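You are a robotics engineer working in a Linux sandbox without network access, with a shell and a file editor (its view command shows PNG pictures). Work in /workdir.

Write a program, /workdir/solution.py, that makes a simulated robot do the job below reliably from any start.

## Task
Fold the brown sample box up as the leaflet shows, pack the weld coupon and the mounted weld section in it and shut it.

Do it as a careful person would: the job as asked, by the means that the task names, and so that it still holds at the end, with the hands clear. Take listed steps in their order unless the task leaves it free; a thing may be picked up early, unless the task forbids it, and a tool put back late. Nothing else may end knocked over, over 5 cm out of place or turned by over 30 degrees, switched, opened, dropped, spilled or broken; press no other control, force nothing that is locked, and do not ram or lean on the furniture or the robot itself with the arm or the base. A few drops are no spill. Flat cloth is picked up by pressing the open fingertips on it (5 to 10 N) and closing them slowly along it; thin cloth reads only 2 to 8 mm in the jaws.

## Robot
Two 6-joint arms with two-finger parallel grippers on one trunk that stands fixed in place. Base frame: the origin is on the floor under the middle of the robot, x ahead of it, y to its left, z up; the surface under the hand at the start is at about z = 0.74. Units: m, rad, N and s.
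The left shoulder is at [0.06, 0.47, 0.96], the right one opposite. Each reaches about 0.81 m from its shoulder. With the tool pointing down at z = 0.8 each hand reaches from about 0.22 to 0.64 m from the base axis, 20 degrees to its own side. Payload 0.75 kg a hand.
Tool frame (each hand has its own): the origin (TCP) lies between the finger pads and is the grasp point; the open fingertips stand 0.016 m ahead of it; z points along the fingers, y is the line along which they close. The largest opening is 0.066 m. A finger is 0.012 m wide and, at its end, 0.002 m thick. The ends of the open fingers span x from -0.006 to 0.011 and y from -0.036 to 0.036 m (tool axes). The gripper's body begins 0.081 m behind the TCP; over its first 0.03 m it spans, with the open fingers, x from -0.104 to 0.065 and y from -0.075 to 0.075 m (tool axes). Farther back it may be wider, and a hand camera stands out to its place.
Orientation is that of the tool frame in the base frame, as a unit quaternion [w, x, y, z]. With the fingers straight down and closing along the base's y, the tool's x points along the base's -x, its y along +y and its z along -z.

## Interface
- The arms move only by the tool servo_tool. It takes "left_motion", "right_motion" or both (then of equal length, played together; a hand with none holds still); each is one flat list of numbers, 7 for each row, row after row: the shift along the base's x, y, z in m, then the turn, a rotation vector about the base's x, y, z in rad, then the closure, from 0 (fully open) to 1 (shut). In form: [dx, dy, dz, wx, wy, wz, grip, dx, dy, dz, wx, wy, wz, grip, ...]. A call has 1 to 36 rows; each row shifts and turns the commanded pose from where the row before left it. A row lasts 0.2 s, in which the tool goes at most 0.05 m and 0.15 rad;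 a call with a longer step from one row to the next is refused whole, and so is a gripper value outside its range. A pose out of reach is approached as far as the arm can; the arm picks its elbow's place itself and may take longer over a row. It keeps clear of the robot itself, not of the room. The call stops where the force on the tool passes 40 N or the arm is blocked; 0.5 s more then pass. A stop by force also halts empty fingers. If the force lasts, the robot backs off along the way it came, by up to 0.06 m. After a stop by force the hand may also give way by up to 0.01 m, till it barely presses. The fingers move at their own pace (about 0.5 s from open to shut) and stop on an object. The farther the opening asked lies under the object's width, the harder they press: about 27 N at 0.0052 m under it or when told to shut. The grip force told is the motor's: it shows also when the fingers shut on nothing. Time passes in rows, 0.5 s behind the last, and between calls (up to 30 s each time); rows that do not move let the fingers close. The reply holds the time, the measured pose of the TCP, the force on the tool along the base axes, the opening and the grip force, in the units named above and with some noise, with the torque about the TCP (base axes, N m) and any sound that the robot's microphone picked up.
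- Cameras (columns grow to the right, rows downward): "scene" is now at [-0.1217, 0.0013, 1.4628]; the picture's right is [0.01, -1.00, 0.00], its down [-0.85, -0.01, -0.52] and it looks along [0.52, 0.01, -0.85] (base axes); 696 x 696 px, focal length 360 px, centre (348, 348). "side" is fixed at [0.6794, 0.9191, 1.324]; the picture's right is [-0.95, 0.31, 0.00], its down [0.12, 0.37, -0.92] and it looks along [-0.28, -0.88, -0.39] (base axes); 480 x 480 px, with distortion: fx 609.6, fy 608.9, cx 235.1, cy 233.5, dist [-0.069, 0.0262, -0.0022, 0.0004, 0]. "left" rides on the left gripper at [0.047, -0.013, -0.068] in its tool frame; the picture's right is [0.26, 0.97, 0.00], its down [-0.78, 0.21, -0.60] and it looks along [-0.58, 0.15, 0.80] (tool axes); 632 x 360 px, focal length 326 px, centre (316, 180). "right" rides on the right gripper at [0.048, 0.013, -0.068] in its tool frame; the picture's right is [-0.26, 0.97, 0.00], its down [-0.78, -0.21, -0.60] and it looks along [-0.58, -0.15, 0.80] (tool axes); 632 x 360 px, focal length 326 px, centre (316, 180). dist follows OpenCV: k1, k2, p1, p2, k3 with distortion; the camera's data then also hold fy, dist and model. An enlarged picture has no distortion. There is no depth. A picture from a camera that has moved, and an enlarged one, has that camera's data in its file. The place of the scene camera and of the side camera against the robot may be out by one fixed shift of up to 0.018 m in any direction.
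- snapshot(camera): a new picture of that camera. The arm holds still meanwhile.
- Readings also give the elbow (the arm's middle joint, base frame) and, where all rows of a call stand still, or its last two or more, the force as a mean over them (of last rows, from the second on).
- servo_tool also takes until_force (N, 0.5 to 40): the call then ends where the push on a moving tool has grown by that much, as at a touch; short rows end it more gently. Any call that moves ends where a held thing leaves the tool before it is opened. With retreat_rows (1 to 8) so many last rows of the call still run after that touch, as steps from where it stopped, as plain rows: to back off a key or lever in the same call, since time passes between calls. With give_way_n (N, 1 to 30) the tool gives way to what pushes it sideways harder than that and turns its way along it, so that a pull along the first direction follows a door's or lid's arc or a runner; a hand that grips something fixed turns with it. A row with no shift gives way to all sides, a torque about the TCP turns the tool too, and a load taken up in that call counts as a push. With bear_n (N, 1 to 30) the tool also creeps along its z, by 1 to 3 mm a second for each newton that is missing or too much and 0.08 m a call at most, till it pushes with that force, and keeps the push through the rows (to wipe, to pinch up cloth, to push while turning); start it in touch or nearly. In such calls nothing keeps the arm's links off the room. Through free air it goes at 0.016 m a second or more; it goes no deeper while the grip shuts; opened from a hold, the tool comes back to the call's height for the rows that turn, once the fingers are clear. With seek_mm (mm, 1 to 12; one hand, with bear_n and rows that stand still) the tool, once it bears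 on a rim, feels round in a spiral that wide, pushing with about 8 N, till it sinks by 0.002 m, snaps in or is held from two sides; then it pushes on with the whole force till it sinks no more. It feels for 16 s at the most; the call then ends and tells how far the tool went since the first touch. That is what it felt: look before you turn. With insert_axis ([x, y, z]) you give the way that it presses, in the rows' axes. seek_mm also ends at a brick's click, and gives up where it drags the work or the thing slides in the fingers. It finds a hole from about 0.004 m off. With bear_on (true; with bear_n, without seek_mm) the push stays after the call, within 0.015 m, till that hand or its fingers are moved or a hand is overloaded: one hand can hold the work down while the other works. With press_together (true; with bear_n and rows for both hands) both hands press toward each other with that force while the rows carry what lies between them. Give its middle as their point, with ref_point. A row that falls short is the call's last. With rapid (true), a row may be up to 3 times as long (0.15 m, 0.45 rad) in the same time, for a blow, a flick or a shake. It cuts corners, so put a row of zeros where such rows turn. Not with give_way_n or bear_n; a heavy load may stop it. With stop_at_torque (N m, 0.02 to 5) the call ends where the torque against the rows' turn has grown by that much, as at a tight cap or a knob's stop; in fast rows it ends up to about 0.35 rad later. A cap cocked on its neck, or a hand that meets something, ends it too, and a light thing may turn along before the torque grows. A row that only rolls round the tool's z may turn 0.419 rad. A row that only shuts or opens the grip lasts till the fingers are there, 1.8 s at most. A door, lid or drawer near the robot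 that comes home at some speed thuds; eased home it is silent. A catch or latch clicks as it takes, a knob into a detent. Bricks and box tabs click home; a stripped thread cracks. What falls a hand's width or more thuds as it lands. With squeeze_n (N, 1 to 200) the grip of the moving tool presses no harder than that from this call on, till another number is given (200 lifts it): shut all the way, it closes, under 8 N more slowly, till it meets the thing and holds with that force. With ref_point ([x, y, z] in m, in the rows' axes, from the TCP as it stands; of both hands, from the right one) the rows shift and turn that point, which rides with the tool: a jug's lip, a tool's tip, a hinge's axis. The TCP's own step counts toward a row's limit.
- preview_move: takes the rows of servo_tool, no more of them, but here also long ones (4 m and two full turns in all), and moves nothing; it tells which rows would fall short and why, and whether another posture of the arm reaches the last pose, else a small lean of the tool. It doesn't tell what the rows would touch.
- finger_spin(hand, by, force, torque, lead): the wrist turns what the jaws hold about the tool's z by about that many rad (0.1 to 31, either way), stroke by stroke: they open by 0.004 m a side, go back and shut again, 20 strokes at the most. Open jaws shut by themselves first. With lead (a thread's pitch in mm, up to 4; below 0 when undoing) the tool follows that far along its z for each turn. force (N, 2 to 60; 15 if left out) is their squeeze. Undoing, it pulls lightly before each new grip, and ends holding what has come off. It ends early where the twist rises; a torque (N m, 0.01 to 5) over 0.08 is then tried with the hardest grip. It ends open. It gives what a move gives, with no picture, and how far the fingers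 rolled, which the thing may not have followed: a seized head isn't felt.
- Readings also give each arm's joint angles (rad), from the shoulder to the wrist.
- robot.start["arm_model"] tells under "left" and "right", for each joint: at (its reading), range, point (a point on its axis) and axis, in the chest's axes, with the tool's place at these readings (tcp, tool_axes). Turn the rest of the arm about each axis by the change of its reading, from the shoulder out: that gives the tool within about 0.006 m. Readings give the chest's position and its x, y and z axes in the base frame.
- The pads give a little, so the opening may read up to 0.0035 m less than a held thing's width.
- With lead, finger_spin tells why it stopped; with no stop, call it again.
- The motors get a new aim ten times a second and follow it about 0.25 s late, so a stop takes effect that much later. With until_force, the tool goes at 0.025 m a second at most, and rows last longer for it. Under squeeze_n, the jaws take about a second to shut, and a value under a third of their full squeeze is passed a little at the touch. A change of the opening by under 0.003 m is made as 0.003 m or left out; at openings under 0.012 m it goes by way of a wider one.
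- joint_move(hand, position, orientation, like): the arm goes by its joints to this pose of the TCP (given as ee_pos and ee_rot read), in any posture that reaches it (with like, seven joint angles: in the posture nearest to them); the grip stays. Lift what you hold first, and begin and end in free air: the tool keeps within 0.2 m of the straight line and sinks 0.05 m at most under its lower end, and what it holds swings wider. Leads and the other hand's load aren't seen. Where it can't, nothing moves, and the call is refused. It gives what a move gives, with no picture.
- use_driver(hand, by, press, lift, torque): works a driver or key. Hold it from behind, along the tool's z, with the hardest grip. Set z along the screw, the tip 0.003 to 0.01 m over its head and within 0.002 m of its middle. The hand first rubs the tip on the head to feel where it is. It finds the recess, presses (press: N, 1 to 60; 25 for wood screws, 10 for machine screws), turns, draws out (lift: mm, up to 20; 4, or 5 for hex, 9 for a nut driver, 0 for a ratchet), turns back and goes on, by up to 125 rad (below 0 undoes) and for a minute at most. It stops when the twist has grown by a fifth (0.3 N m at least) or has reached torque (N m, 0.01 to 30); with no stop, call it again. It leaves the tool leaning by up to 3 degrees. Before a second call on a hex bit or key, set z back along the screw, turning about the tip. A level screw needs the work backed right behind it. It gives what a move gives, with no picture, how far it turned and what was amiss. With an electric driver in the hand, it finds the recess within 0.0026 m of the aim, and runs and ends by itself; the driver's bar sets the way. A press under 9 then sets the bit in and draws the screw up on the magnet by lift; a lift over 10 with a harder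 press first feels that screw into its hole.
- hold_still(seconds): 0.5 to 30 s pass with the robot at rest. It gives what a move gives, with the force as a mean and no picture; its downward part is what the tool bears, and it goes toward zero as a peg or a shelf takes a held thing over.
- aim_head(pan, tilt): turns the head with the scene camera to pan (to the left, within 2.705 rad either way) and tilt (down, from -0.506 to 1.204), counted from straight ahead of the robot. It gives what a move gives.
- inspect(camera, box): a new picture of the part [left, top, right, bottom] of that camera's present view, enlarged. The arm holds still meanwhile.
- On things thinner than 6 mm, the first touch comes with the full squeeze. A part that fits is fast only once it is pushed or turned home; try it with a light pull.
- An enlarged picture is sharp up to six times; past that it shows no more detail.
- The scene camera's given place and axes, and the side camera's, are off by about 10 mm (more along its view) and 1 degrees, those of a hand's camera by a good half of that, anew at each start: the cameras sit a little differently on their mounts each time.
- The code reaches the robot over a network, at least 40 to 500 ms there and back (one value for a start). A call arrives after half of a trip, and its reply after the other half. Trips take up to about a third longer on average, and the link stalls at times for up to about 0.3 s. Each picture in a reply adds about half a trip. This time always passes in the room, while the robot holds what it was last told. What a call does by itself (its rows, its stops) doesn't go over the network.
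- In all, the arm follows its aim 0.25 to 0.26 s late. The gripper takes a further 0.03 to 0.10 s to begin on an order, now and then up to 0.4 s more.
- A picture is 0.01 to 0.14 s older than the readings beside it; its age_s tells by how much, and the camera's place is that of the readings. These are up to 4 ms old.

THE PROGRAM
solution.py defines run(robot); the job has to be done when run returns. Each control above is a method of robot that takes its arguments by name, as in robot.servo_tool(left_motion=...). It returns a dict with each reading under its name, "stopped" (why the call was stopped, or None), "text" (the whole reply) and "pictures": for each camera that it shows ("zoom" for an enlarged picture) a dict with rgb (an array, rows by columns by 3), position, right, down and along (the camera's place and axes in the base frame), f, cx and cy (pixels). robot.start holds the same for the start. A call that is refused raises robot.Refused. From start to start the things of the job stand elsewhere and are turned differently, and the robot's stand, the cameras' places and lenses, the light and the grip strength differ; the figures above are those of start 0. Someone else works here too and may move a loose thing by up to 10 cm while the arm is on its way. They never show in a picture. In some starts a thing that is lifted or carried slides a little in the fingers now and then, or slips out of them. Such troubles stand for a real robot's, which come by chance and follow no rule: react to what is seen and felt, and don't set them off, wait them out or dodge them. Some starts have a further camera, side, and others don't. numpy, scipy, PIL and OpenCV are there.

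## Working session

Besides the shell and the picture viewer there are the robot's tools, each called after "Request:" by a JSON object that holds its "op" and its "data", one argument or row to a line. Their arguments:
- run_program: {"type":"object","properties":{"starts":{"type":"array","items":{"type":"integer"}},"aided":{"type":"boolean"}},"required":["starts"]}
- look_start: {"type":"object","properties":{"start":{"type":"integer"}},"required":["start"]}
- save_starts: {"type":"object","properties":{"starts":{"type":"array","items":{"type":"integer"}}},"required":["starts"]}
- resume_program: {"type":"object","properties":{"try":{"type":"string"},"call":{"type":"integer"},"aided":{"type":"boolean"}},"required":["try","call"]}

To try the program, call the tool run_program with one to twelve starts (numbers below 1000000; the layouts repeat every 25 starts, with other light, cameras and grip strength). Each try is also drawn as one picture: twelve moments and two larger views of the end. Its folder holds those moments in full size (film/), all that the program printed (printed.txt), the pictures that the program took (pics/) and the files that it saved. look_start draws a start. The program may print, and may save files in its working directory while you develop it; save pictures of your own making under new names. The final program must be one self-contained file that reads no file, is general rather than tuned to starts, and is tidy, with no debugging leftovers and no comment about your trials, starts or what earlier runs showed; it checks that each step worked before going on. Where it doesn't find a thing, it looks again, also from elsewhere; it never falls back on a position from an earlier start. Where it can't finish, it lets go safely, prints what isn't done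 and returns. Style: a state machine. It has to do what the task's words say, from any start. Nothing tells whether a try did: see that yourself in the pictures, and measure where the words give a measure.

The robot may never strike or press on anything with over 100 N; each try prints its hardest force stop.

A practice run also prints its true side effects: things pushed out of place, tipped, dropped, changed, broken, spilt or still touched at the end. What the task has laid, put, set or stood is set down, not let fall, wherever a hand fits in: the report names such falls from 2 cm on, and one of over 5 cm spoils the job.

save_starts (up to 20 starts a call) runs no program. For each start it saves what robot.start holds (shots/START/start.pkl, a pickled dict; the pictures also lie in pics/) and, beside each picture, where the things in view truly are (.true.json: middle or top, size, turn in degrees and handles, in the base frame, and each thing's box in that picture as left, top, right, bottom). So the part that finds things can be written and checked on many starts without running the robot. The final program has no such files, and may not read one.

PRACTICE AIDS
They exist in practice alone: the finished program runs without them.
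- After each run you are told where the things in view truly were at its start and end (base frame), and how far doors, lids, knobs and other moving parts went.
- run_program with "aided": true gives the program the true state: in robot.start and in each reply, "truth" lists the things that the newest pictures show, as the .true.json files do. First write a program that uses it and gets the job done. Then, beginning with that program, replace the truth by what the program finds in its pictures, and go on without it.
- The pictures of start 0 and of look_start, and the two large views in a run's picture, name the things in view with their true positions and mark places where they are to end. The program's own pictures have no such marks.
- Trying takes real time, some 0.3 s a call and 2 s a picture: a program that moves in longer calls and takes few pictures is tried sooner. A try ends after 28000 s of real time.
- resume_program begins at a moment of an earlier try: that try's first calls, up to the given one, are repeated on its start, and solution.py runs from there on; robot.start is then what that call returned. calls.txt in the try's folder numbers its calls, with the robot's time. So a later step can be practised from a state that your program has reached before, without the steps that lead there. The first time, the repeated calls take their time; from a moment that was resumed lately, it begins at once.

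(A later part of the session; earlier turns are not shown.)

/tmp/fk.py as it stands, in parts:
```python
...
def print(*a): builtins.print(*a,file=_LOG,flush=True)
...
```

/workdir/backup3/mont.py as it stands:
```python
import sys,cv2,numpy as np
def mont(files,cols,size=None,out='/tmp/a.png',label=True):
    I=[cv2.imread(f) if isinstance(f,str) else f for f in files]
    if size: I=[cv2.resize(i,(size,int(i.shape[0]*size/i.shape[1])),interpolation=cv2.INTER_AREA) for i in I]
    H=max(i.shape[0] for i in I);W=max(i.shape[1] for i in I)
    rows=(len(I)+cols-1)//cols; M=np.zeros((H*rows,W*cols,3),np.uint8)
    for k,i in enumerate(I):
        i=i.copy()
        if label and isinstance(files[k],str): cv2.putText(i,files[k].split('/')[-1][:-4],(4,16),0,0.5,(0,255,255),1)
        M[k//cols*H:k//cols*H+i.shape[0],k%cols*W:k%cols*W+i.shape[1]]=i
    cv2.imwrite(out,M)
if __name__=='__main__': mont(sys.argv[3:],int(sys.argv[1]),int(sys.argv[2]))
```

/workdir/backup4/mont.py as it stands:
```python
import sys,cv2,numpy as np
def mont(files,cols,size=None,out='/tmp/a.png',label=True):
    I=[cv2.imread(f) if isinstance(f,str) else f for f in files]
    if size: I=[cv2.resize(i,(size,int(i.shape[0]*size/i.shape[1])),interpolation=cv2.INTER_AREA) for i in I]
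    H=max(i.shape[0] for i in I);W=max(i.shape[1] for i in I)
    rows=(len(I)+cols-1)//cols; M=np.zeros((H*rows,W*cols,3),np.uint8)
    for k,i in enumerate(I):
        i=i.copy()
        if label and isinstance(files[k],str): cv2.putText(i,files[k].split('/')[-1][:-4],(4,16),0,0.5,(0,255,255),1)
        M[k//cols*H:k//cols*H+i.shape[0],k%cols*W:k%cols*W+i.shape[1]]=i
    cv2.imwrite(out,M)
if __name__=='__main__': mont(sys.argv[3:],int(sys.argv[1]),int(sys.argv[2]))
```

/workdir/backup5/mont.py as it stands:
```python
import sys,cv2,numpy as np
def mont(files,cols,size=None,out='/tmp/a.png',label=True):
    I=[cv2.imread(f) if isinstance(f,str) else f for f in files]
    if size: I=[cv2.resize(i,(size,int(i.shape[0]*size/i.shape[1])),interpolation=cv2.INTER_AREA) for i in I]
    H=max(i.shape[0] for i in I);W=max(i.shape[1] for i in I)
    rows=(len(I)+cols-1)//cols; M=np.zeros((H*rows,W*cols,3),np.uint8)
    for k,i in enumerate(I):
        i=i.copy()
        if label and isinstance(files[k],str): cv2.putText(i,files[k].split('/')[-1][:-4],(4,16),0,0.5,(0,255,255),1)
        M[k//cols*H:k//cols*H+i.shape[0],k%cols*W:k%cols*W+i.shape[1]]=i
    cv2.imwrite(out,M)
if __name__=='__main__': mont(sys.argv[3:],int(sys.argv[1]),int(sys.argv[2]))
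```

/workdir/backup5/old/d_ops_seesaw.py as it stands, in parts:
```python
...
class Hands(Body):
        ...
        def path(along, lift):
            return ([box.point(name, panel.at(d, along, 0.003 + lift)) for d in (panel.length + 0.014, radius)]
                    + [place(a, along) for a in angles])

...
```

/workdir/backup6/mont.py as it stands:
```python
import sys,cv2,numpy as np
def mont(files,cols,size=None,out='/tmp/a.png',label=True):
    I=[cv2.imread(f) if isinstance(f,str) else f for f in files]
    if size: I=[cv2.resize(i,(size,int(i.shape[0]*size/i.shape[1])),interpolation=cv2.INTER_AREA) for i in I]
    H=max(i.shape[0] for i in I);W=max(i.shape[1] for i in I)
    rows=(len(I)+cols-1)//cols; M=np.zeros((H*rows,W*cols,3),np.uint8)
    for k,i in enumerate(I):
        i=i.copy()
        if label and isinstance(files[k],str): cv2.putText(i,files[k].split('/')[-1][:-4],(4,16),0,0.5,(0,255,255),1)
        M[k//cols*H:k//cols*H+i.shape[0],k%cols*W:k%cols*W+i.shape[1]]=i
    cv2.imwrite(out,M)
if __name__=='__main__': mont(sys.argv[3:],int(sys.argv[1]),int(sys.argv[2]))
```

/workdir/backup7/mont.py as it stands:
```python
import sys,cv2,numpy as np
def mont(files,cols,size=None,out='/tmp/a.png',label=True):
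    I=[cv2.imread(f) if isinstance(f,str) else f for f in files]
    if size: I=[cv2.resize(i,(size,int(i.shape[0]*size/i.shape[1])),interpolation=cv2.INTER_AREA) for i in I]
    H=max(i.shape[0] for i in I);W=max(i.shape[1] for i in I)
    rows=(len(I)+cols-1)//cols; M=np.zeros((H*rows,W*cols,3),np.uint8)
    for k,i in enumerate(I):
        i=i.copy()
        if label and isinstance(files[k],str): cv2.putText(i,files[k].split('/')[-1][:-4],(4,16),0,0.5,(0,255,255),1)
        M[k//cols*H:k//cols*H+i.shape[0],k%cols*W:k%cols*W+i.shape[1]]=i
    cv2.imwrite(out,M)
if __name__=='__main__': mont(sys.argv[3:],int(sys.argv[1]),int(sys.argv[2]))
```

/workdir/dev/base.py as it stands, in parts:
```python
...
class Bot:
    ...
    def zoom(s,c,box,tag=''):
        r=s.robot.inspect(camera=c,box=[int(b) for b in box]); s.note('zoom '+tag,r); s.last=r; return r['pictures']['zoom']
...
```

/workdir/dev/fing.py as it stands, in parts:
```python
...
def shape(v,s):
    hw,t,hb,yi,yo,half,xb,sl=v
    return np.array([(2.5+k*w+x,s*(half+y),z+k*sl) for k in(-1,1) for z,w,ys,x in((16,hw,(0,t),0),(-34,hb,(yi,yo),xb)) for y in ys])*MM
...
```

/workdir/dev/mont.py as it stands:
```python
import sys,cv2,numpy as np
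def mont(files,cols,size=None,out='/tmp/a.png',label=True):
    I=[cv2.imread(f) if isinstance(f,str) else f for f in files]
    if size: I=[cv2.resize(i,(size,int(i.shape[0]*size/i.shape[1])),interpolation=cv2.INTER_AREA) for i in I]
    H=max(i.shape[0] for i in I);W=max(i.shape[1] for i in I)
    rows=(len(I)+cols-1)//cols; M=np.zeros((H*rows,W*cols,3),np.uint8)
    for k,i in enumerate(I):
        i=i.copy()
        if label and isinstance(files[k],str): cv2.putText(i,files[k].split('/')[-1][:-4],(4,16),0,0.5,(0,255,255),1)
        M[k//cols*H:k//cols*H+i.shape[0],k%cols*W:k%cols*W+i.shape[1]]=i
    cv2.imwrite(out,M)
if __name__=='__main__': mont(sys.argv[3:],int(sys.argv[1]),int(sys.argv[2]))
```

```bash
cd /workdir; python3 - <<'E'
import cv2,glob,numpy as np,sys
sys.path.insert(0,'dev')
from mont import mont
F=[]
for s in range(225,237):
    f=sorted(glob.glob(f'runs/072_start{s}/film/*.png'))[-1]
    i=cv2.imread(f); print(s,f,i.shape)
    cv2.putText(i,str(s),(6,30),0,1,(0,255,255),2)
    F.append(i)
mont(F,4,480)
print(cv2.imread('runs/072_start236/film.png').shape)
E
for s in 225 231 236; do tail -8 runs/072_start$s/printed.txt; done
```

```text
225 runs/072_start225/film/11_1811s.png (400, 640, 3)
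226 runs/072_start226/film/11_1744s.png (400, 640, 3)
227 runs/072_start227/film/11_1722s.png (400, 640, 3)
228 runs/072_start228/film/11_1664s.png (400, 640, 3)
229 runs/072_start229/film/11_1608s.png (400, 640, 3)
230 runs/072_start230/film/11_1701s.png (400, 640, 3)
231 runs/072_start231/film/11_1771s.png (400, 640, 3)
232 runs/072_start232/film/11_1724s.png (400, 640, 3)
233 runs/072_start233/film/11_1643s.png (400, 640, 3)
234 runs/072_start234/film/11_1682s.png (400, 640, 3)
235 runs/072_start235/film/11_1467s.png (400, 640, 3)
236 runs/072_start236/film/11_1797s.png (400, 640, 3)
(1000, 1280, 3)
weld coupon: stopped in row 4 (left hand): the held thing left the tool; the commanded pose is now the measured one
move the box: stopped in row 22 (left hand): the force on the tool passed its limit at 40 N (the readings are from after the stop); the commanded pose is now the measured one
left side: stopped in row 2 (left hand): the force on the tool passed its limit at 40 N (the readings are from after the stop); the commanded pose is now the measured one
done: the box is folded, packed and shut
mounted weld section: stopped in row 15 (left hand): the held thing left the tool; the commanded pose is now the measured one
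done: the box is folded, packed and shut
done: the box is folded, packed and shut
```

View /tmp/a.png

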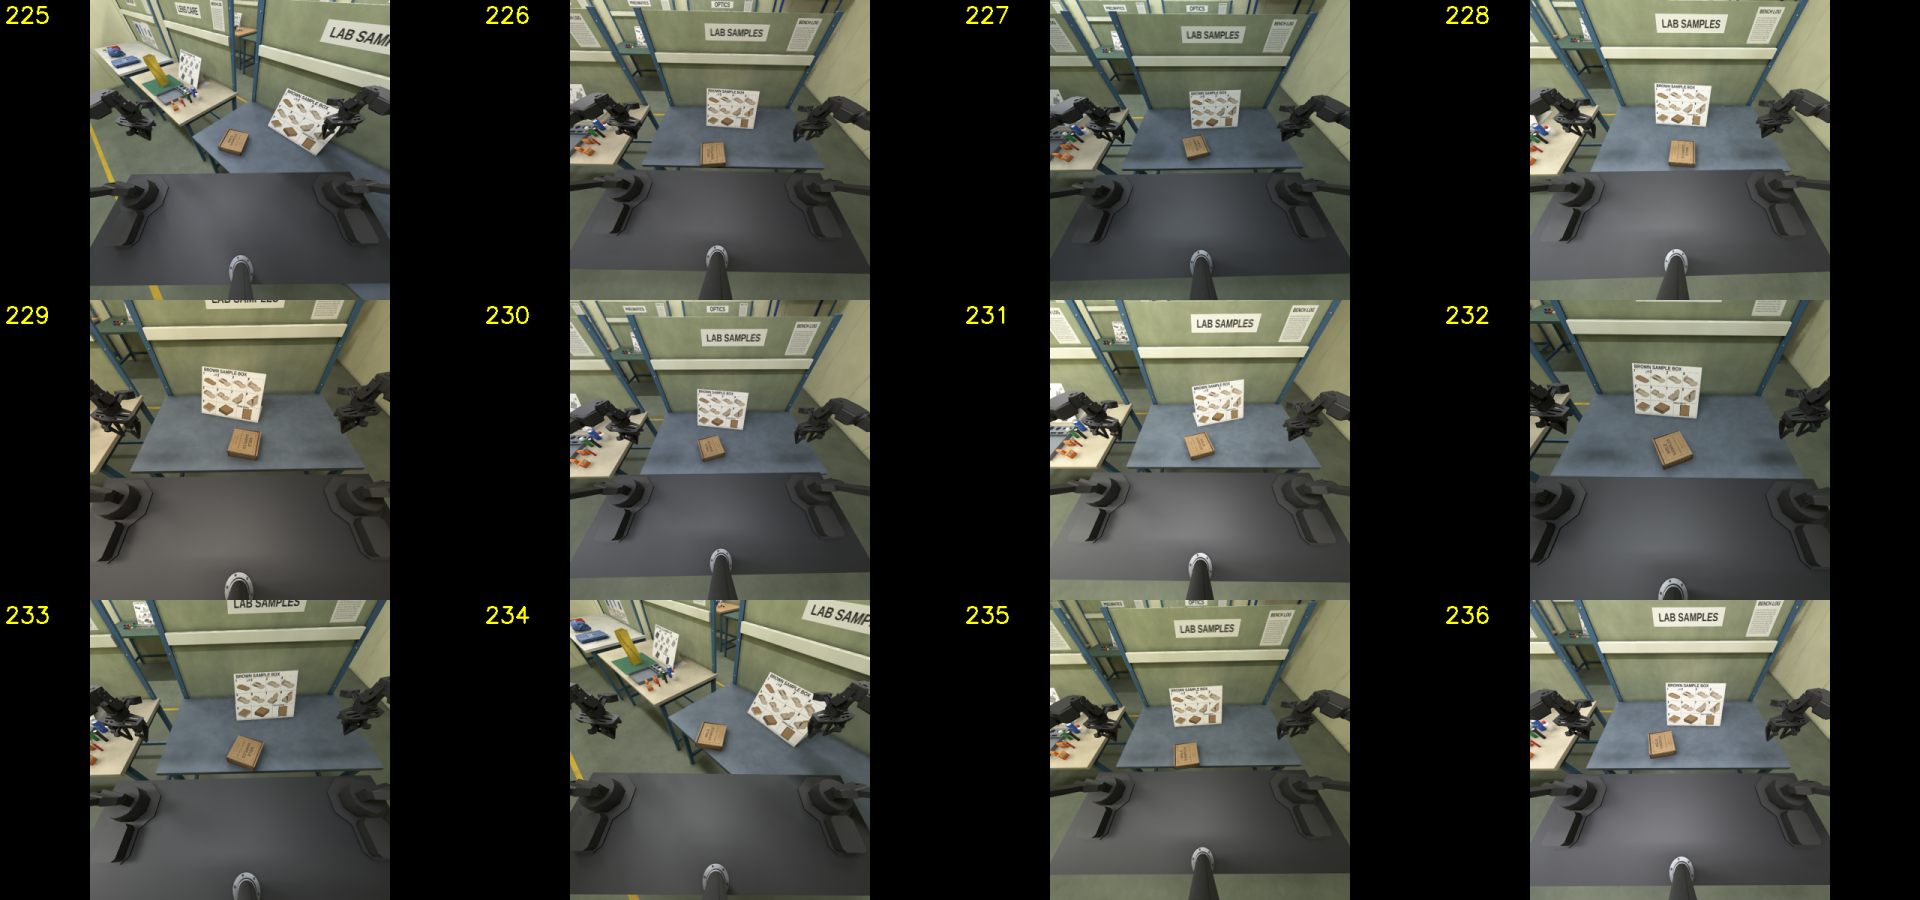

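```bash
cd /workdir; python3 - <<'E'
import cv2,glob,numpy as np,sys
sys.path.insert(0,'dev')
from mont import mont
F=[]
for s in range(225,237):
    f=sorted(glob.glob(f'runs/072_start{s}/pics/*zoom.png'),key=lambda p:int(p.split('/')[-1].split('_')[0]))[-1]
    i=cv2.imread(f); print(s,f,i.shape)
    i=cv2.resize(i,(480,int(480*i.shape[0]/i.shape[1])),interpolation=cv2.INTER_AREA)
    cv2.putText(i,str(s),(6,30),0,1,(0,255,255),2)
    F.append(i)
mont(F,4,480)
E
```

```text
225 runs/072_start225/pics/913_zoom.png (696, 696, 3)
226 runs/072_start226/pics/811_zoom.png (696, 696, 3)
227 runs/072_start227/pics/801_zoom.png (696, 696, 3)
228 runs/072_start228/pics/791_zoom.png (696, 696, 3)
229 runs/072_start229/pics/812_zoom.png (696, 696, 3)
230 runs/072_start230/pics/793_zoom.png (696, 696, 3)
231 runs/072_start231/pics/828_zoom.png (696, 696, 3)
232 runs/072_start232/pics/909_zoom.png (696, 696, 3)
233 runs/072_start233/pics/855_zoom.png (696, 696, 3)
234 runs/072_start234/pics/894_zoom.png (696, 696, 3)
235 runs/072_start235/pics/775_zoom.png (696, 696, 3)
236 runs/072_start236/pics/937_zoom.png (696, 696, 3)
```

View /tmp/a.png

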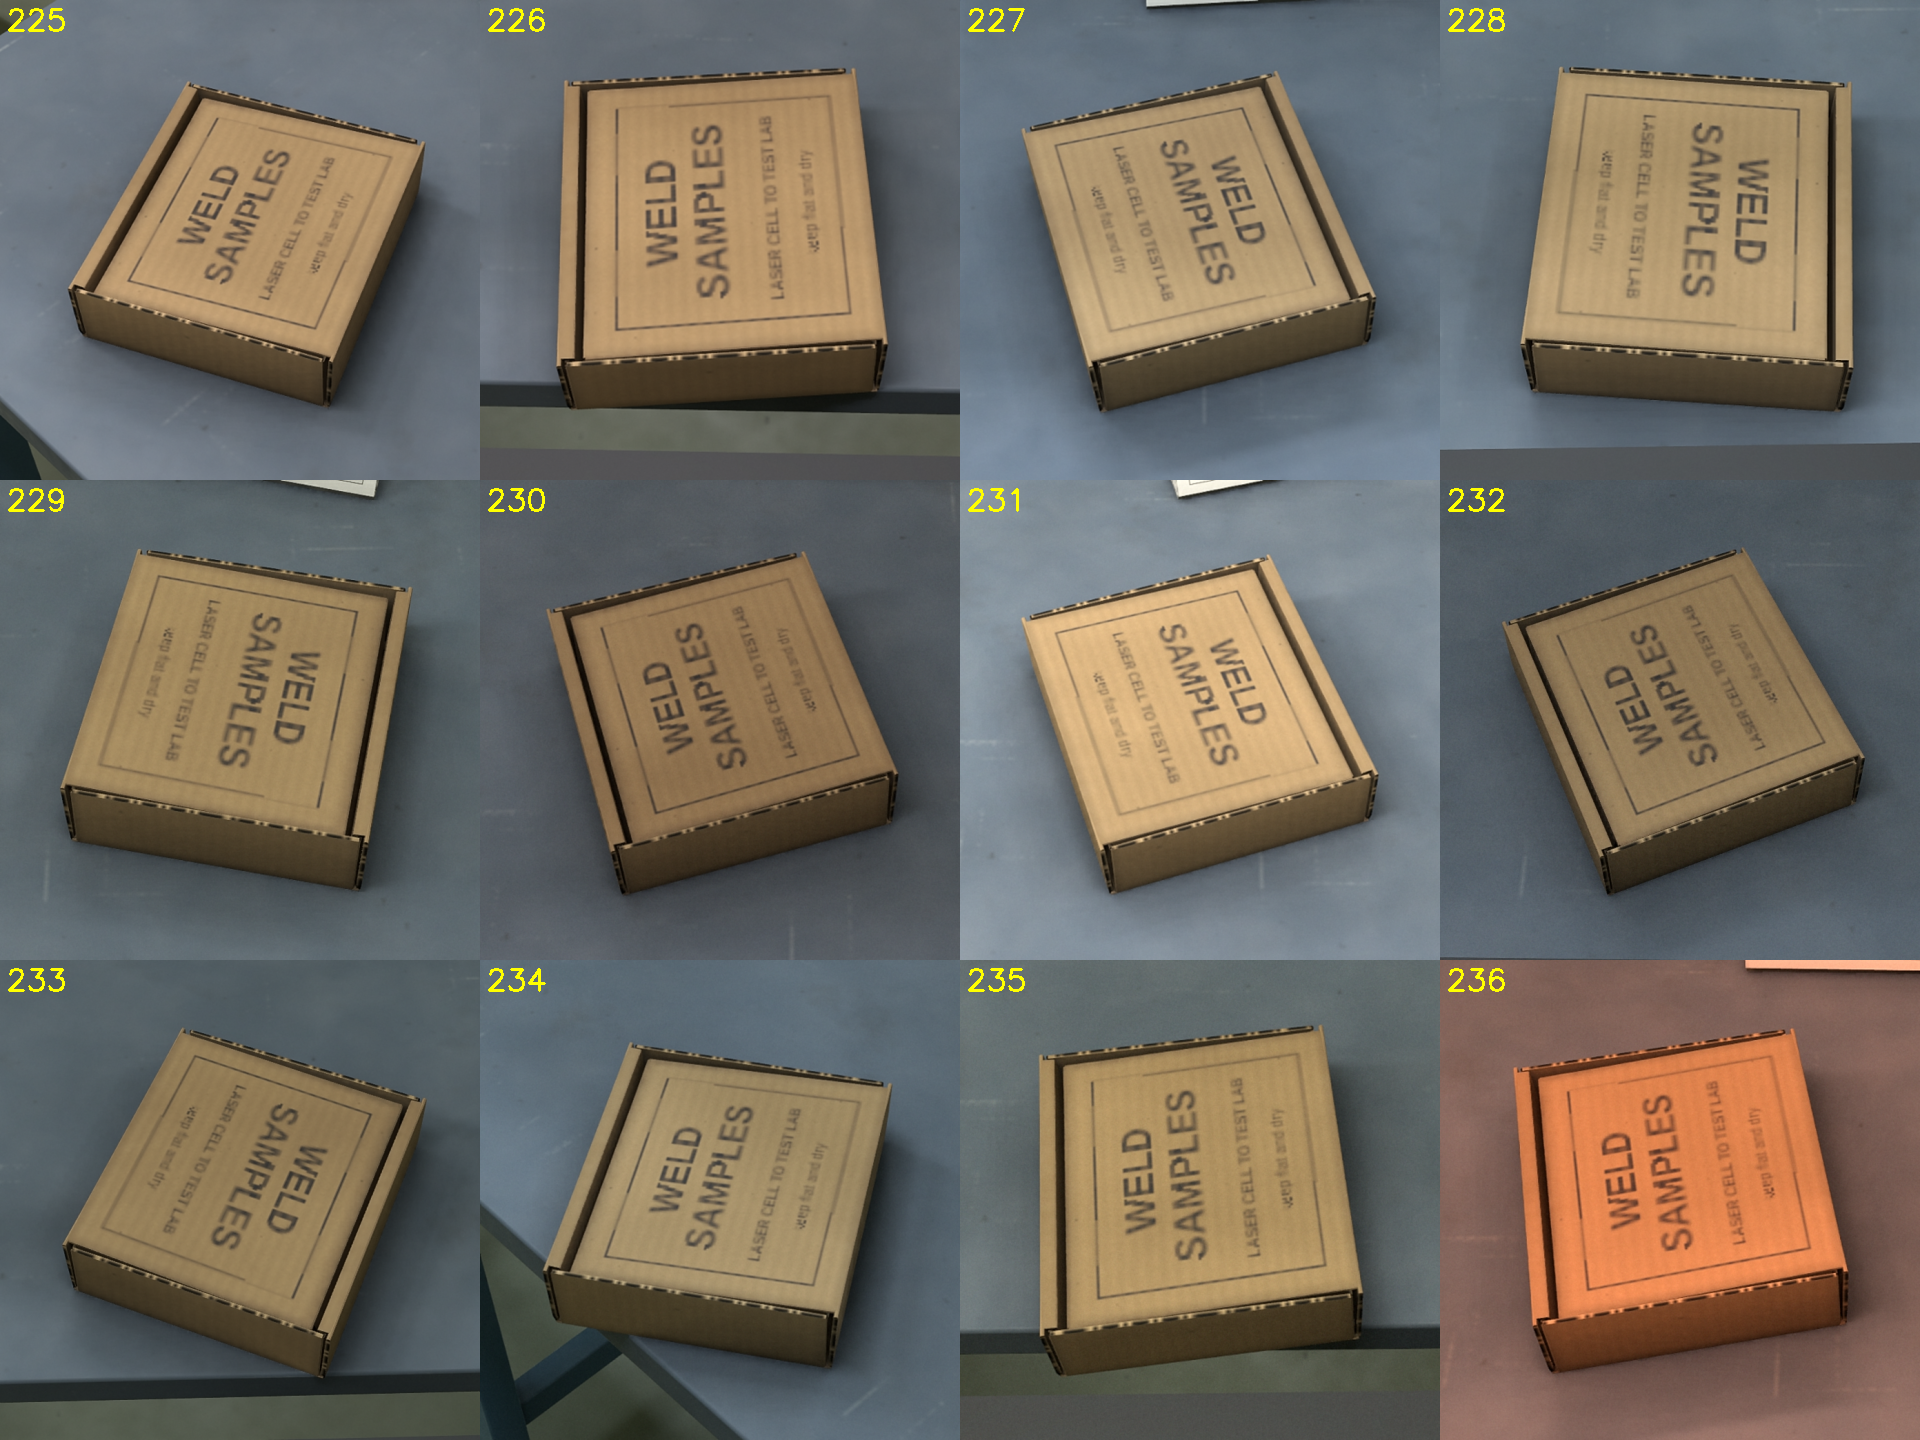

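Request:
{"op": "run_program", "data": {
  "starts": [237,238,239,240,241,242,243,244,245,246,247,248],
  "aided": false
}}

```text
start 237: the program ran to its end; ended at 1448 s after 720 calls; force stops 0; side effects: none; picture: runs/073_start237/film.png
truly, at the start (base frame, m): brown sample box middle [0.45, 0.012, 0.741], turned -177.0 degrees; weld coupon middle [0.419, 0.276, 0.749], turned 57.0 degrees; brown sample box inside top [0.45, 0.01, 0.743], turned -177.0 degrees; mounted weld section middle [0.521, 0.313, 0.749], turned -54.0 degrees; brown sample box right side middle [0.334, 0.005, 0.741], turned to 0.0 degrees (shut 90.0, open 0.0); brown sample box right back ear middle [0.341, -0.1, 0.741], turned to 0.0 degrees (shut 90.0, open 0.0); brown sample box right front ear middle [0.328, 0.112, 0.741], turned to -0.0 degrees (shut 90.0, open 0.0); brown sample box inner wall middle [0.44, 0.172, 0.741], turned to 0.0 degrees (shut 90.0, open 0.0); brown sample box back wall middle [0.456, -0.094, 0.741], turned to -0.0 degrees (shut 90.0, open 0.0); brown sample box wall top middle [0.442, 0.145, 0.741], turned to -0.0 degrees (shut 90.0, open 0.0); brown sample box right lid wing middle [0.357, -0.203, 0.741], turned to 0.0 degrees (shut 90.0, open 0.0); brown sample box front wall middle [0.443, 0.118, 0.741], turned to -0.0 degrees (shut 90.0, open 0.0); brown sample box left front ear middle [0.558, 0.126, 0.741], turned to -0.0 degrees (shut 90.0, open 0.0); brown sample box lid middle [0.462, -0.194, 0.741], turned to 0.0 degrees (shut 90.0, open 0.0); brown sample box left side middle [0.565, 0.019, 0.741], turned to 0.0 degrees (shut 90.0, open 0.0); brown sample box left back ear middle [0.571, -0.086, 0.741], turned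 to 0.0 degrees (shut 90.0, open 0.0)
truly, at the end (base frame, m): brown sample box middle [0.412, 0.025, 0.741], turned 21.0 degrees; weld coupon middle [0.427, 0.068, 0.752], turned 22.0 degrees; brown sample box inside top [0.411, 0.026, 0.743], turned 21.0 degrees; mounted weld section middle [0.361, 0.04, 0.752], turned -123.0 degrees; brown sample box back wall middle [0.382, 0.102, 0.766], turned to 87.5 degrees (shut 90.0, open 0.0); brown sample box right back ear middle [0.444, 0.121, 0.766], turned to 89.4 degrees (shut 90.0, open 0.0); brown sample box left back ear middle [0.323, 0.075, 0.766], turned to 89.4 degrees (shut 90.0, open 0.0)
truly, parts that move: brown sample box right side turns from 90 (shut) to 0 (open) degrees: 0 at the start, 0 to 154.4 on the way, 89.6 at the end; brown sample box right back ear turns from 90 (shut) to 0 (open) degrees: 0 at the start, -57.1 to 144.8 on the way, 89.4 at the end; brown sample box right front ear turns from 90 (shut) to 0 (open) degrees: -0 at the start, -57.2 to 153.9 on the way, 89.6 at the end; brown sample box inner wall turns from 90 (shut) to 0 (open) degrees: 0 at the start, 0 to 109.4 on the way, 86.4 at the end; brown sample box back wall turns from 90 (shut) to 0 (open) degrees: -0 at the start, -2.5 to 90.5 on the way, 87.5 at the end; brown sample box wall top turns from 90 (shut) to 0 (open) degrees: -0 at the start, -0.1 to 97.8 on the way, 92.8 at the end; brown sample box right lid wing turns from 90 (shut) to 0 (open) degrees: 0 at the start, 0 to 157.1 on the way, 91.2 at the end; brown sample box front wall turns from 90 (shut) to 0 (open) degrees: -0 at the start, -0 to 90.6 on the way, 89.4 at the end
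done: the box is folded, packed and shut

start 238: the program ran to its end; ended at 1588 s after 757 calls; force stops 0; side effects: none; picture: runs/073_start238/film.png
truly, at the start (base frame, m): brown sample box middle [0.404, -0.006, 0.741], turned -152.0 degrees; weld coupon middle [0.522, 0.282, 0.749], turned -127.0 degrees; brown sample box inside top [0.405, -0.007, 0.743], turned -152.0 degrees; mounted weld section middle [0.389, 0.309, 0.749], turned 140.0 degrees; brown sample box right side middle [0.303, -0.06, 0.741], turned to 0.0 degrees (shut 90.0, open 0.0); brown sample box right front ear middle [0.252, 0.034, 0.741], turned to -0.0 degrees (shut 90.0, open 0.0); brown sample box right back ear middle [0.353, -0.153, 0.741], turned to 0.0 degrees (shut 90.0, open 0.0); brown sample box front wall middle [0.354, 0.088, 0.741], turned to -0.0 degrees (shut 90.0, open 0.0); brown sample box back wall middle [0.454, -0.099, 0.741], turned to -0.0 degrees (shut 90.0, open 0.0); brown sample box wall top middle [0.341, 0.112, 0.741], turned to -0.0 degrees (shut 90.0, open 0.0); brown sample box inner wall middle [0.329, 0.135, 0.741], turned to 0.0 degrees (shut 90.0, open 0.0); brown sample box right lid wing middle [0.411, -0.24, 0.741], turned to 0.0 degrees (shut 90.0, open 0.0); brown sample box left front ear middle [0.455, 0.144, 0.741], turned to -0.0 degrees (shut 90.0, open 0.0); brown sample box lid middle [0.502, -0.187, 0.741], turned to 0.0 degrees (shut 90.0, open 0.0); brown sample box left side middle [0.506, 0.049, 0.741], turned to 0.0 degrees (shut 90.0, open 0.0); brown sample box left back ear middle [0.556, -0.043, 0.741], turned to 0.0 degrees (shut 90.0, open 0.0)
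truly, at the end (base frame, m): brown sample box middle [0.484, 0.102, 0.741], turned 166.0 degrees; weld coupon middle [0.453, 0.076, 0.752], turned 166.0 degrees; brown sample box inside top [0.483, 0.1, 0.743], turned 166.0 degrees; mounted weld section middle [0.518, 0.062, 0.752], turned -84.0 degrees; brown sample box right front ear middle [0.442, 0.193, 0.766], turned to 89.6 degrees (shut 90.0, open 0.0); brown sample box wall top middle [0.503, 0.178, 0.789], turned to 94.8 degrees (shut 90.0, open 0.0); brown sample box right side middle [0.395, 0.124, 0.766], turned to 89.8 degrees (shut 90.0, open 0.0); brown sample box right lid wing middle [0.4, 0.118, 0.768], turned to 96.4 degrees (shut 90.0, open 0.0); brown sample box front wall middle [0.503, 0.181, 0.766], turned to 89.4 degrees (shut 90.0, open 0.0); brown sample box inner wall middle [0.502, 0.175, 0.765], turned to 84.3 degrees (shut 90.0, open 0.0); brown sample box lid flap middle [0.5, 0.17, 0.763], turned to 84.8 degrees (shut 90.0, open 0.0)
truly, parts that move: brown sample box right side turns from 90 (shut) to 0 (open) degrees: 0 at the start, 0 to 154 on the way, 89.8 at the end; brown sample box right front ear turns from 90 (shut) to 0 (open) degrees: -0 at the start, -57.1 to 154.6 on the way, 89.6 at the end; brown sample box right back ear turns from 90 (shut) to 0 (open) degrees: 0 at the start, -57 to 145.7 on the way, 89.4 at the end; brown sample box front wall turns from 90 (shut) to 0 (open) degrees: -0 at the start, -0 to 90.6 on the way, 89.4 at the end; brown sample box back wall turns from 90 (shut) to 0 (open) degrees: -0 at the start, -2.6 to 90.5 on the way, 87.6 at the end; brown sample box wall top turns from 90 (shut) to 0 (open) degrees: -0 at the start, -0 to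 97.6 on the way, 94.8 at the end; brown sample box inner wall turns from 90 (shut) to 0 (open) degrees: 0 at the start, 0 to 109.8 on the way, 84.3 at the end; brown sample box right lid wing turns from 90 (shut) to 0 (open) degrees: 0 at the start, 0 to 172 on the way, 96.4 at the end
done: the box is folded, packed and shut

start 239: the program ran to its end; ended at 1676 s after 755 calls; force stops 1, the hardest at 40 N; side effects: none; picture: runs/073_start239/film.png
truly, at the start (base frame, m): brown sample box middle [0.369, -0.098, 0.741], turned 136.0 degrees; weld coupon middle [0.559, 0.104, 0.749], turned -24.0 degrees; brown sample box inside top [0.367, -0.099, 0.743], turned 136.0 degrees; mounted weld section middle [0.618, 0.179, 0.749], turned 108.0 degrees; brown sample box back wall middle [0.295, -0.174, 0.741], turned to -0.0 degrees (shut 90.0, open 0.0); brown sample box right side middle [0.286, -0.017, 0.741], turned to 0.0 degrees (shut 90.0, open 0.0); brown sample box right back ear middle [0.212, -0.093, 0.741], turned to 0.0 degrees (shut 90.0, open 0.0); brown sample box left side middle [0.451, -0.179, 0.741], turned to 0.0 degrees (shut 90.0, open 0.0); brown sample box front wall middle [0.442, -0.022, 0.741], turned to -0.0 degrees (shut 90.0, open 0.0); brown sample box left back ear middle [0.378, -0.254, 0.741], turned to 0.0 degrees (shut 90.0, open 0.0); brown sample box wall top middle [0.461, -0.003, 0.741], turned to -0.0 degrees (shut 90.0, open 0.0); brown sample box right front ear middle [0.361, 0.059, 0.741], turned to -0.0 degrees (shut 90.0, open 0.0); brown sample box lid middle [0.225, -0.246, 0.741], turned to 0.0 degrees (shut 90.0, open 0.0); brown sample box left front ear middle [0.526, -0.102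, 0.741], turned to -0.0 degrees (shut 90.0, open 0.0); brown sample box inner wall middle [0.48, 0.017, 0.741], turned to 0.0 degrees (shut 90.0, open 0.0); brown sample box right lid wing middle [0.147, -0.174, 0.741], turned to 0.0 degrees (shut 90.0, open 0.0)
truly, at the end (base frame, m): brown sample box middle [0.46, -0.012, 0.741], turned 34.0 degrees; weld coupon middle [0.428, -0.02, 0.752], turned -86.0 degrees; brown sample box inside top [0.459, -0.011, 0.743], turned 34.0 degrees; mounted weld section middle [0.512, -0.008, 0.752], turned 142.0 degrees; brown sample box left front ear middle [0.452, -0.112, 0.766], turned to 89.6 degrees (shut 90.0, open 0.0)
truly, parts that move: brown sample box back wall turns from 90 (shut) to 0 (open) degrees: -0 at the start, -2.6 to 90.5 on the way, 87.5 at the end; brown sample box right side turns from 90 (shut) to 0 (open) degrees: 0 at the start, 0 to 149.7 on the way, 90.5 at the end; brown sample box right back ear turns from 90 (shut) to 0 (open) degrees: 0 at the start, -40.4 to 150.8 on the way, 89.5 at the end; brown sample box left side turns from 90 (shut) to 0 (open) degrees: 0 at the start, 0 to 152.6 on the way, 89.7 at the end; brown sample box front wall turns from 90 (shut) to 0 (open) degrees: -0 at the start, -0 to 90.8 on the way, 89.4 at the end; brown sample box left back ear turns from 90 (shut) to 0 (open) degrees: 0 at the start, -51.9 to 148 on the way, 89.4 at the end; brown sample box wall top turns from 90 (shut) to 0 (open) degrees: -0 at the start, -0 to 98.3 on the way, 94.2 at the end; brown sample box right front ear turns from 90 (shut) to 0 (open) degrees: -0 at the start, -40.4 to 155.9 on the way, 89.6 at the end
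move the box: stopped in row 15 (right hand): the force on the tool passed its limit at 40 N (the readings are from after the stop); the commanded pose is now the measured one
done: the box is folded, packed and shut

start 240: the program ran to its end; ended at 1358 s after 681 calls; force stops 0; side effects: none; picture: runs/073_start240/film.png
truly, at the start (base frame, m): brown sample box middle [0.339, -0.08, 0.741], turned -36.0 degrees; weld coupon middle [0.518, 0.421, 0.749], turned 169.0 degrees; brown sample box inside top [0.34, -0.078, 0.743], turned -36.0 degrees; mounted weld section middle [0.351, 0.33, 0.749], turned 161.0 degrees; brown sample box back wall middle [0.401, 0.006, 0.741], turned to -0.0 degrees (shut 90.0, open 0.0); brown sample box left back ear middle [0.307, 0.073, 0.741], turned to 0.0 degrees (shut 90.0, open 0.0); brown sample box left side middle [0.245, -0.012, 0.741], turned to 0.0 degrees (shut 90.0, open 0.0); brown sample box lid middle [0.46, 0.087, 0.741], turned to 0.0 degrees (shut 90.0, open 0.0); brown sample box left lid wing middle [0.376, 0.152, 0.741], turned to 0.0 degrees (shut 90.0, open 0.0); brown sample box right back ear middle [0.494, -0.062, 0.741], turned to 0.0 degrees (shut 90.0, open 0.0); brown sample box right side middle [0.432, -0.148, 0.741], turned to 0.0 degrees (shut 90.0, open 0.0); brown sample box lid flap middle [0.516, 0.165, 0.741], turned to 0.0 degrees (shut 90.0, open 0.0); brown sample box front wall middle [0.276, -0.165, 0.741], turned to -0.0 degrees (shut 90.0, open 0.0); brown sample box left front ear middle [0.182, -0.099, 0.741], turned to -0.0 degrees (shut 90.0, open 0.0); brown sample box wall top middle [0.26, -0.187, 0.741], turned to -0.0 degrees (shut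 90.0, open 0.0); brown sample box right lid wing middle [0.547, 0.028, 0.741], turned to 0.0 degrees (shut 90.0, open 0.0)
truly, at the end (base frame, m): brown sample box middle [0.441, 0.046, 0.741], turned 158.0 degrees; weld coupon middle [0.409, 0.023, 0.752], turned 158.0 degrees; brown sample box inside top [0.441, 0.045, 0.743], turned 158.0 degrees; mounted weld section middle [0.49, 0.052, 0.752], turned 138.0 degrees; brown sample box right front ear middle [0.412, 0.142, 0.766], turned to 89.6 degrees (shut 90.0, open 0.0); brown sample box wall top middle [0.47, 0.119, 0.789], turned to 94.3 degrees (shut 90.0, open 0.0); brown sample box right side middle [0.356, 0.08, 0.766], turned to 89.8 degrees (shut 90.0, open 0.0); brown sample box right lid wing middle [0.359, 0.074, 0.768], turned to 90.4 degrees (shut 90.0, open 0.0); brown sample box front wall middle [0.471, 0.122, 0.766], turned to 89.4 degrees (shut 90.0, open 0.0); brown sample box inner wall middle [0.469, 0.116, 0.765], turned to 84.8 degrees (shut 90.0, open 0.0)
truly, parts that move: brown sample box back wall turns from 90 (shut) to 0 (open) degrees: -0 at the start, -2.5 to 90.5 on the way, 87.6 at the end; brown sample box left back ear turns from 90 (shut) to 0 (open) degrees: 0 at the start, -64.6 to 145.8 on the way, 89.4 at the end; brown sample box left side turns from 90 (shut) to 0 (open) degrees: 0 at the start, 0 to 156.6 on the way, 89.7 at the end; brown sample box lid turns from 90 (shut) to 0 (open) degrees: 0 at the start, 0 to 94.9 on the way, 94.9 at the end; brown sample box left lid wing turns from 90 (shut) to 0 (open) degrees: 0 at the start, 0 to 165.9 on the way, 97 at the end; brown sample box right back ear turns from 90 (shut) to 0 (open) degrees: 0 at the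 start, -75.6 to 148.8 on the way, 89.4 at the end; brown sample box right side turns from 90 (shut) to 0 (open) degrees: 0 at the start, 0 to 160.1 on the way, 89.8 at the end; brown sample box lid flap turns from 90 (shut) to 0 (open) degrees: 0 at the start, 0 to 137.9 on the way, 84.8 at the end
done: the box is folded, packed and shut

start 241: the program ran to its end; ended at 1910 s after 811 calls; force stops 0; side effects: none; picture: runs/073_start241/film.png
truly, at the start (base frame, m): brown sample box middle [0.466, -0.05, 0.741], turned -162.0 degrees; weld coupon middle [0.489, 0.306, 0.749], turned -148.0 degrees; brown sample box inside top [0.466, -0.051, 0.743], turned -162.0 degrees; mounted weld section middle [0.512, 0.216, 0.749], turned 113.0 degrees; brown sample box right side middle [0.356, -0.085, 0.741], turned to 0.0 degrees (shut 90.0, open 0.0); brown sample box right front ear middle [0.323, 0.017, 0.741], turned to -0.0 degrees (shut 90.0, open 0.0); brown sample box front wall middle [0.433, 0.051, 0.741], turned to -0.0 degrees (shut 90.0, open 0.0); brown sample box wall top middle [0.425, 0.077, 0.741], turned to -0.0 degrees (shut 90.0, open 0.0); brown sample box right back ear middle [0.388, -0.185, 0.741], turned to 0.0 degrees (shut 90.0, open 0.0); brown sample box inner wall middle [0.416, 0.103, 0.741], turned to 0.0 degrees (shut 90.0, open 0.0); brown sample box back wall middle [0.498, -0.15, 0.741], turned to -0.0 degrees (shut 90.0, open 0.0); brown sample box left side middle [0.576, -0.014, 0.741], turned to 0.0 degrees (shut 90.0, open 0.0); brown sample box left front ear middle [0.542, 0.088, 0.741], turned to -0.0 degrees (shut 90.0, open 0.0); brown sample box right lid wing middle [0.43, -0.281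, 0.741], turned to 0.0 degrees (shut 90.0, open 0.0); brown sample box left back ear middle [0.608, -0.114, 0.741], turned to 0.0 degrees (shut 90.0, open 0.0); brown sample box lid middle [0.529, -0.246, 0.741], turned to 0.0 degrees (shut 90.0, open 0.0)
truly, at the end (base frame, m): brown sample box middle [0.439, 0.001, 0.741], turned 15.0 degrees; weld coupon middle [0.458, 0.043, 0.752], turned 15.0 degrees; brown sample box inside top [0.438, 0.002, 0.743], turned 15.0 degrees; mounted weld section middle [0.388, 0.017, 0.752], turned 38.0 degrees; brown sample box left front ear middle [0.398, -0.091, 0.766], turned to 89.6 degrees (shut 90.0, open 0.0)
truly, parts that move: brown sample box right side turns from 90 (shut) to 0 (open) degrees: 0 at the start, 0 to 153.1 on the way, 89.8 at the end; brown sample box right front ear turns from 90 (shut) to 0 (open) degrees: -0 at the start, -53.6 to 154.4 on the way, 89.6 at the end; brown sample box front wall turns from 90 (shut) to 0 (open) degrees: -0 at the start, -0 to 90.8 on the way, 89.4 at the end; brown sample box wall top turns from 90 (shut) to 0 (open) degrees: -0 at the start, -0.1 to 98.5 on the way, 94.7 at the end; brown sample box right back ear turns from 90 (shut) to 0 (open) degrees: 0 at the start, -53.6 to 145.2 on the way, 89.4 at the end; brown sample box inner wall turns from 90 (shut) to 0 (open) degrees: 0 at the start, 0 to 109.4 on the way, 84.4 at the end; brown sample box back wall turns from 90 (shut) to 0 (open) degrees: -0 at the start, -2.5 to 90.5 on the way, 87.5 at the end; brown sample box left side turns from 90 (shut) to 0 (open) degrees: 0 at the start, 0 to 159.6 on the way, 89.8 at the end
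done: the box is folded, packed and shut

start 242: the program ran to its end; ended at 1754 s after 816 calls; force stops 0; side effects: none; picture: runs/073_start242/film.png
truly, at the start (base frame, m): brown sample box middle [0.345, -0.15, 0.741], turned 157.0 degrees; weld coupon middle [0.627, 0.124, 0.749], turned 97.0 degrees; brown sample box inside top [0.345, -0.152, 0.743], turned 157.0 degrees; mounted weld section middle [0.623, -0.09, 0.749], turned -150.0 degrees; brown sample box left back ear middle [0.411, -0.292, 0.741], turned to 0.0 degrees (shut 90.0, open 0.0); sample box leaflet middle [0.65, -0.361, 0.873], turned -114.0 degrees; brown sample box left lid wing middle [0.362, -0.384, 0.741], turned to 0.0 degrees (shut 90.0, open 0.0); brown sample box left side middle [0.452, -0.195, 0.741], turned to 0.0 degrees (shut 90.0, open 0.0); brown sample box back wall middle [0.305, -0.248, 0.741], turned to -0.0 degrees (shut 90.0, open 0.0); brown sample box lid middle [0.266, -0.34, 0.741], turned to 0.0 degrees (shut 90.0, open 0.0); brown sample box left front ear middle [0.493, -0.095, 0.741], turned to -0.0 degrees (shut 90.0, open 0.0); brown sample box lid flap middle [0.229, -0.429, 0.741], turned to 0.0 degrees (shut 90.0, open 0.0); brown sample box front wall middle [0.386, -0.052, 0.741], turned to -0.0 degrees (shut 90.0, open 0.0); brown sample box right back ear middle [0.198, -0.203, 0.741], turned to 0.0 degrees (shut 90.0, open 0.0); brown sample box right lid wing middle [0.167, -0.303, 0.741], turned to 0.0 degrees (shut 90.0, open 0.0); brown sample box wall top middle [0.396, -0.027, 0.741], turned to -0.0 degrees (shut 90.0, open 0.0)
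truly, at the end (base frame, m): brown sample box middle [0.428, -0.072, 0.741], turned 13.0 degrees; weld coupon middle [0.456, -0.066, 0.752], turned 132.0 degrees; brown sample box inside top [0.427, -0.07, 0.743], turned 13.0 degrees; mounted weld section middle [0.377, -0.051, 0.752], turned -5.0 degrees; brown sample box left front ear middle [0.384, -0.162, 0.766], turned to 89.6 degrees (shut 90.0, open 0.0); brown sample box wall top middle [0.445, -0.148, 0.789], turned to 93.5 degrees (shut 90.0, open 0.0); brown sample box front wall middle [0.446, -0.151, 0.766], turned to 89.4 degrees (shut 90.0, open 0.0); brown sample box inner wall middle [0.444, -0.144, 0.765], turned to 85.7 degrees (shut 90.0, open 0.0); brown sample box lid flap middle [0.443, -0.14, 0.765], turned to 85.5 degrees (shut 90.0, open 0.0); brown sample box left side middle [0.338, -0.092, 0.766], turned to 89.6 degrees (shut 90.0, open 0.0); brown sample box left lid wing middle [0.343, -0.086, 0.769], turned to 92.4 degrees (shut 90.0, open 0.0); sample box leaflet middle [0.651, -0.362, 0.873], turned -114.0 degrees
truly, parts that move: brown sample box left back ear turns from 90 (shut) to 0 (open) degrees: 0 at the start, -27.9 to 147.2 on the way, 89.4 at the end; brown sample box left lid wing turns from 90 (shut) to 0 (open) degrees: 0 at the start, 0 to 158 on the way, 92.4 at the end; brown sample box left side turns from 90 (shut) to 0 (open) degrees: 0 at the start, 0 to 146.9 on the way, 89.6 at the end; brown sample box back wall turns from 90 (shut) to 0 (open) degrees: -0 at the start, -2.7 to 90.5 on the way, 87.5 at the end; brown sample box lid turns from 90 (shut) to 0 (open) degrees: 0 at the start, 0 to 94.2 on the way, 94.2 at the end; brown sample box left front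 ear turns from 90 (shut) to 0 (open) degrees: -0 at the start, -27.9 to 151.1 on the way, 89.6 at the end; brown sample box lid flap turns from 90 (shut) to 0 (open) degrees: 0 at the start, 0 to 135.8 on the way, 85.5 at the end; brown sample box front wall turns from 90 (shut) to 0 (open) degrees: -0 at the start, -0.1 to 90.6 on the way, 89.4 at the end
left side: stopped in row 5 (right hand): the arm was blocked (hand on something outside); the commanded pose is now the measured one
done: the box is folded, packed and shut

start 243: the program ran to its end; ended at 1272 s after 625 calls; force stops 1, the hardest at 45 N; side effects: sample box flap is still touched; sample box right dust is still touched; picture: runs/073_start243/film.png
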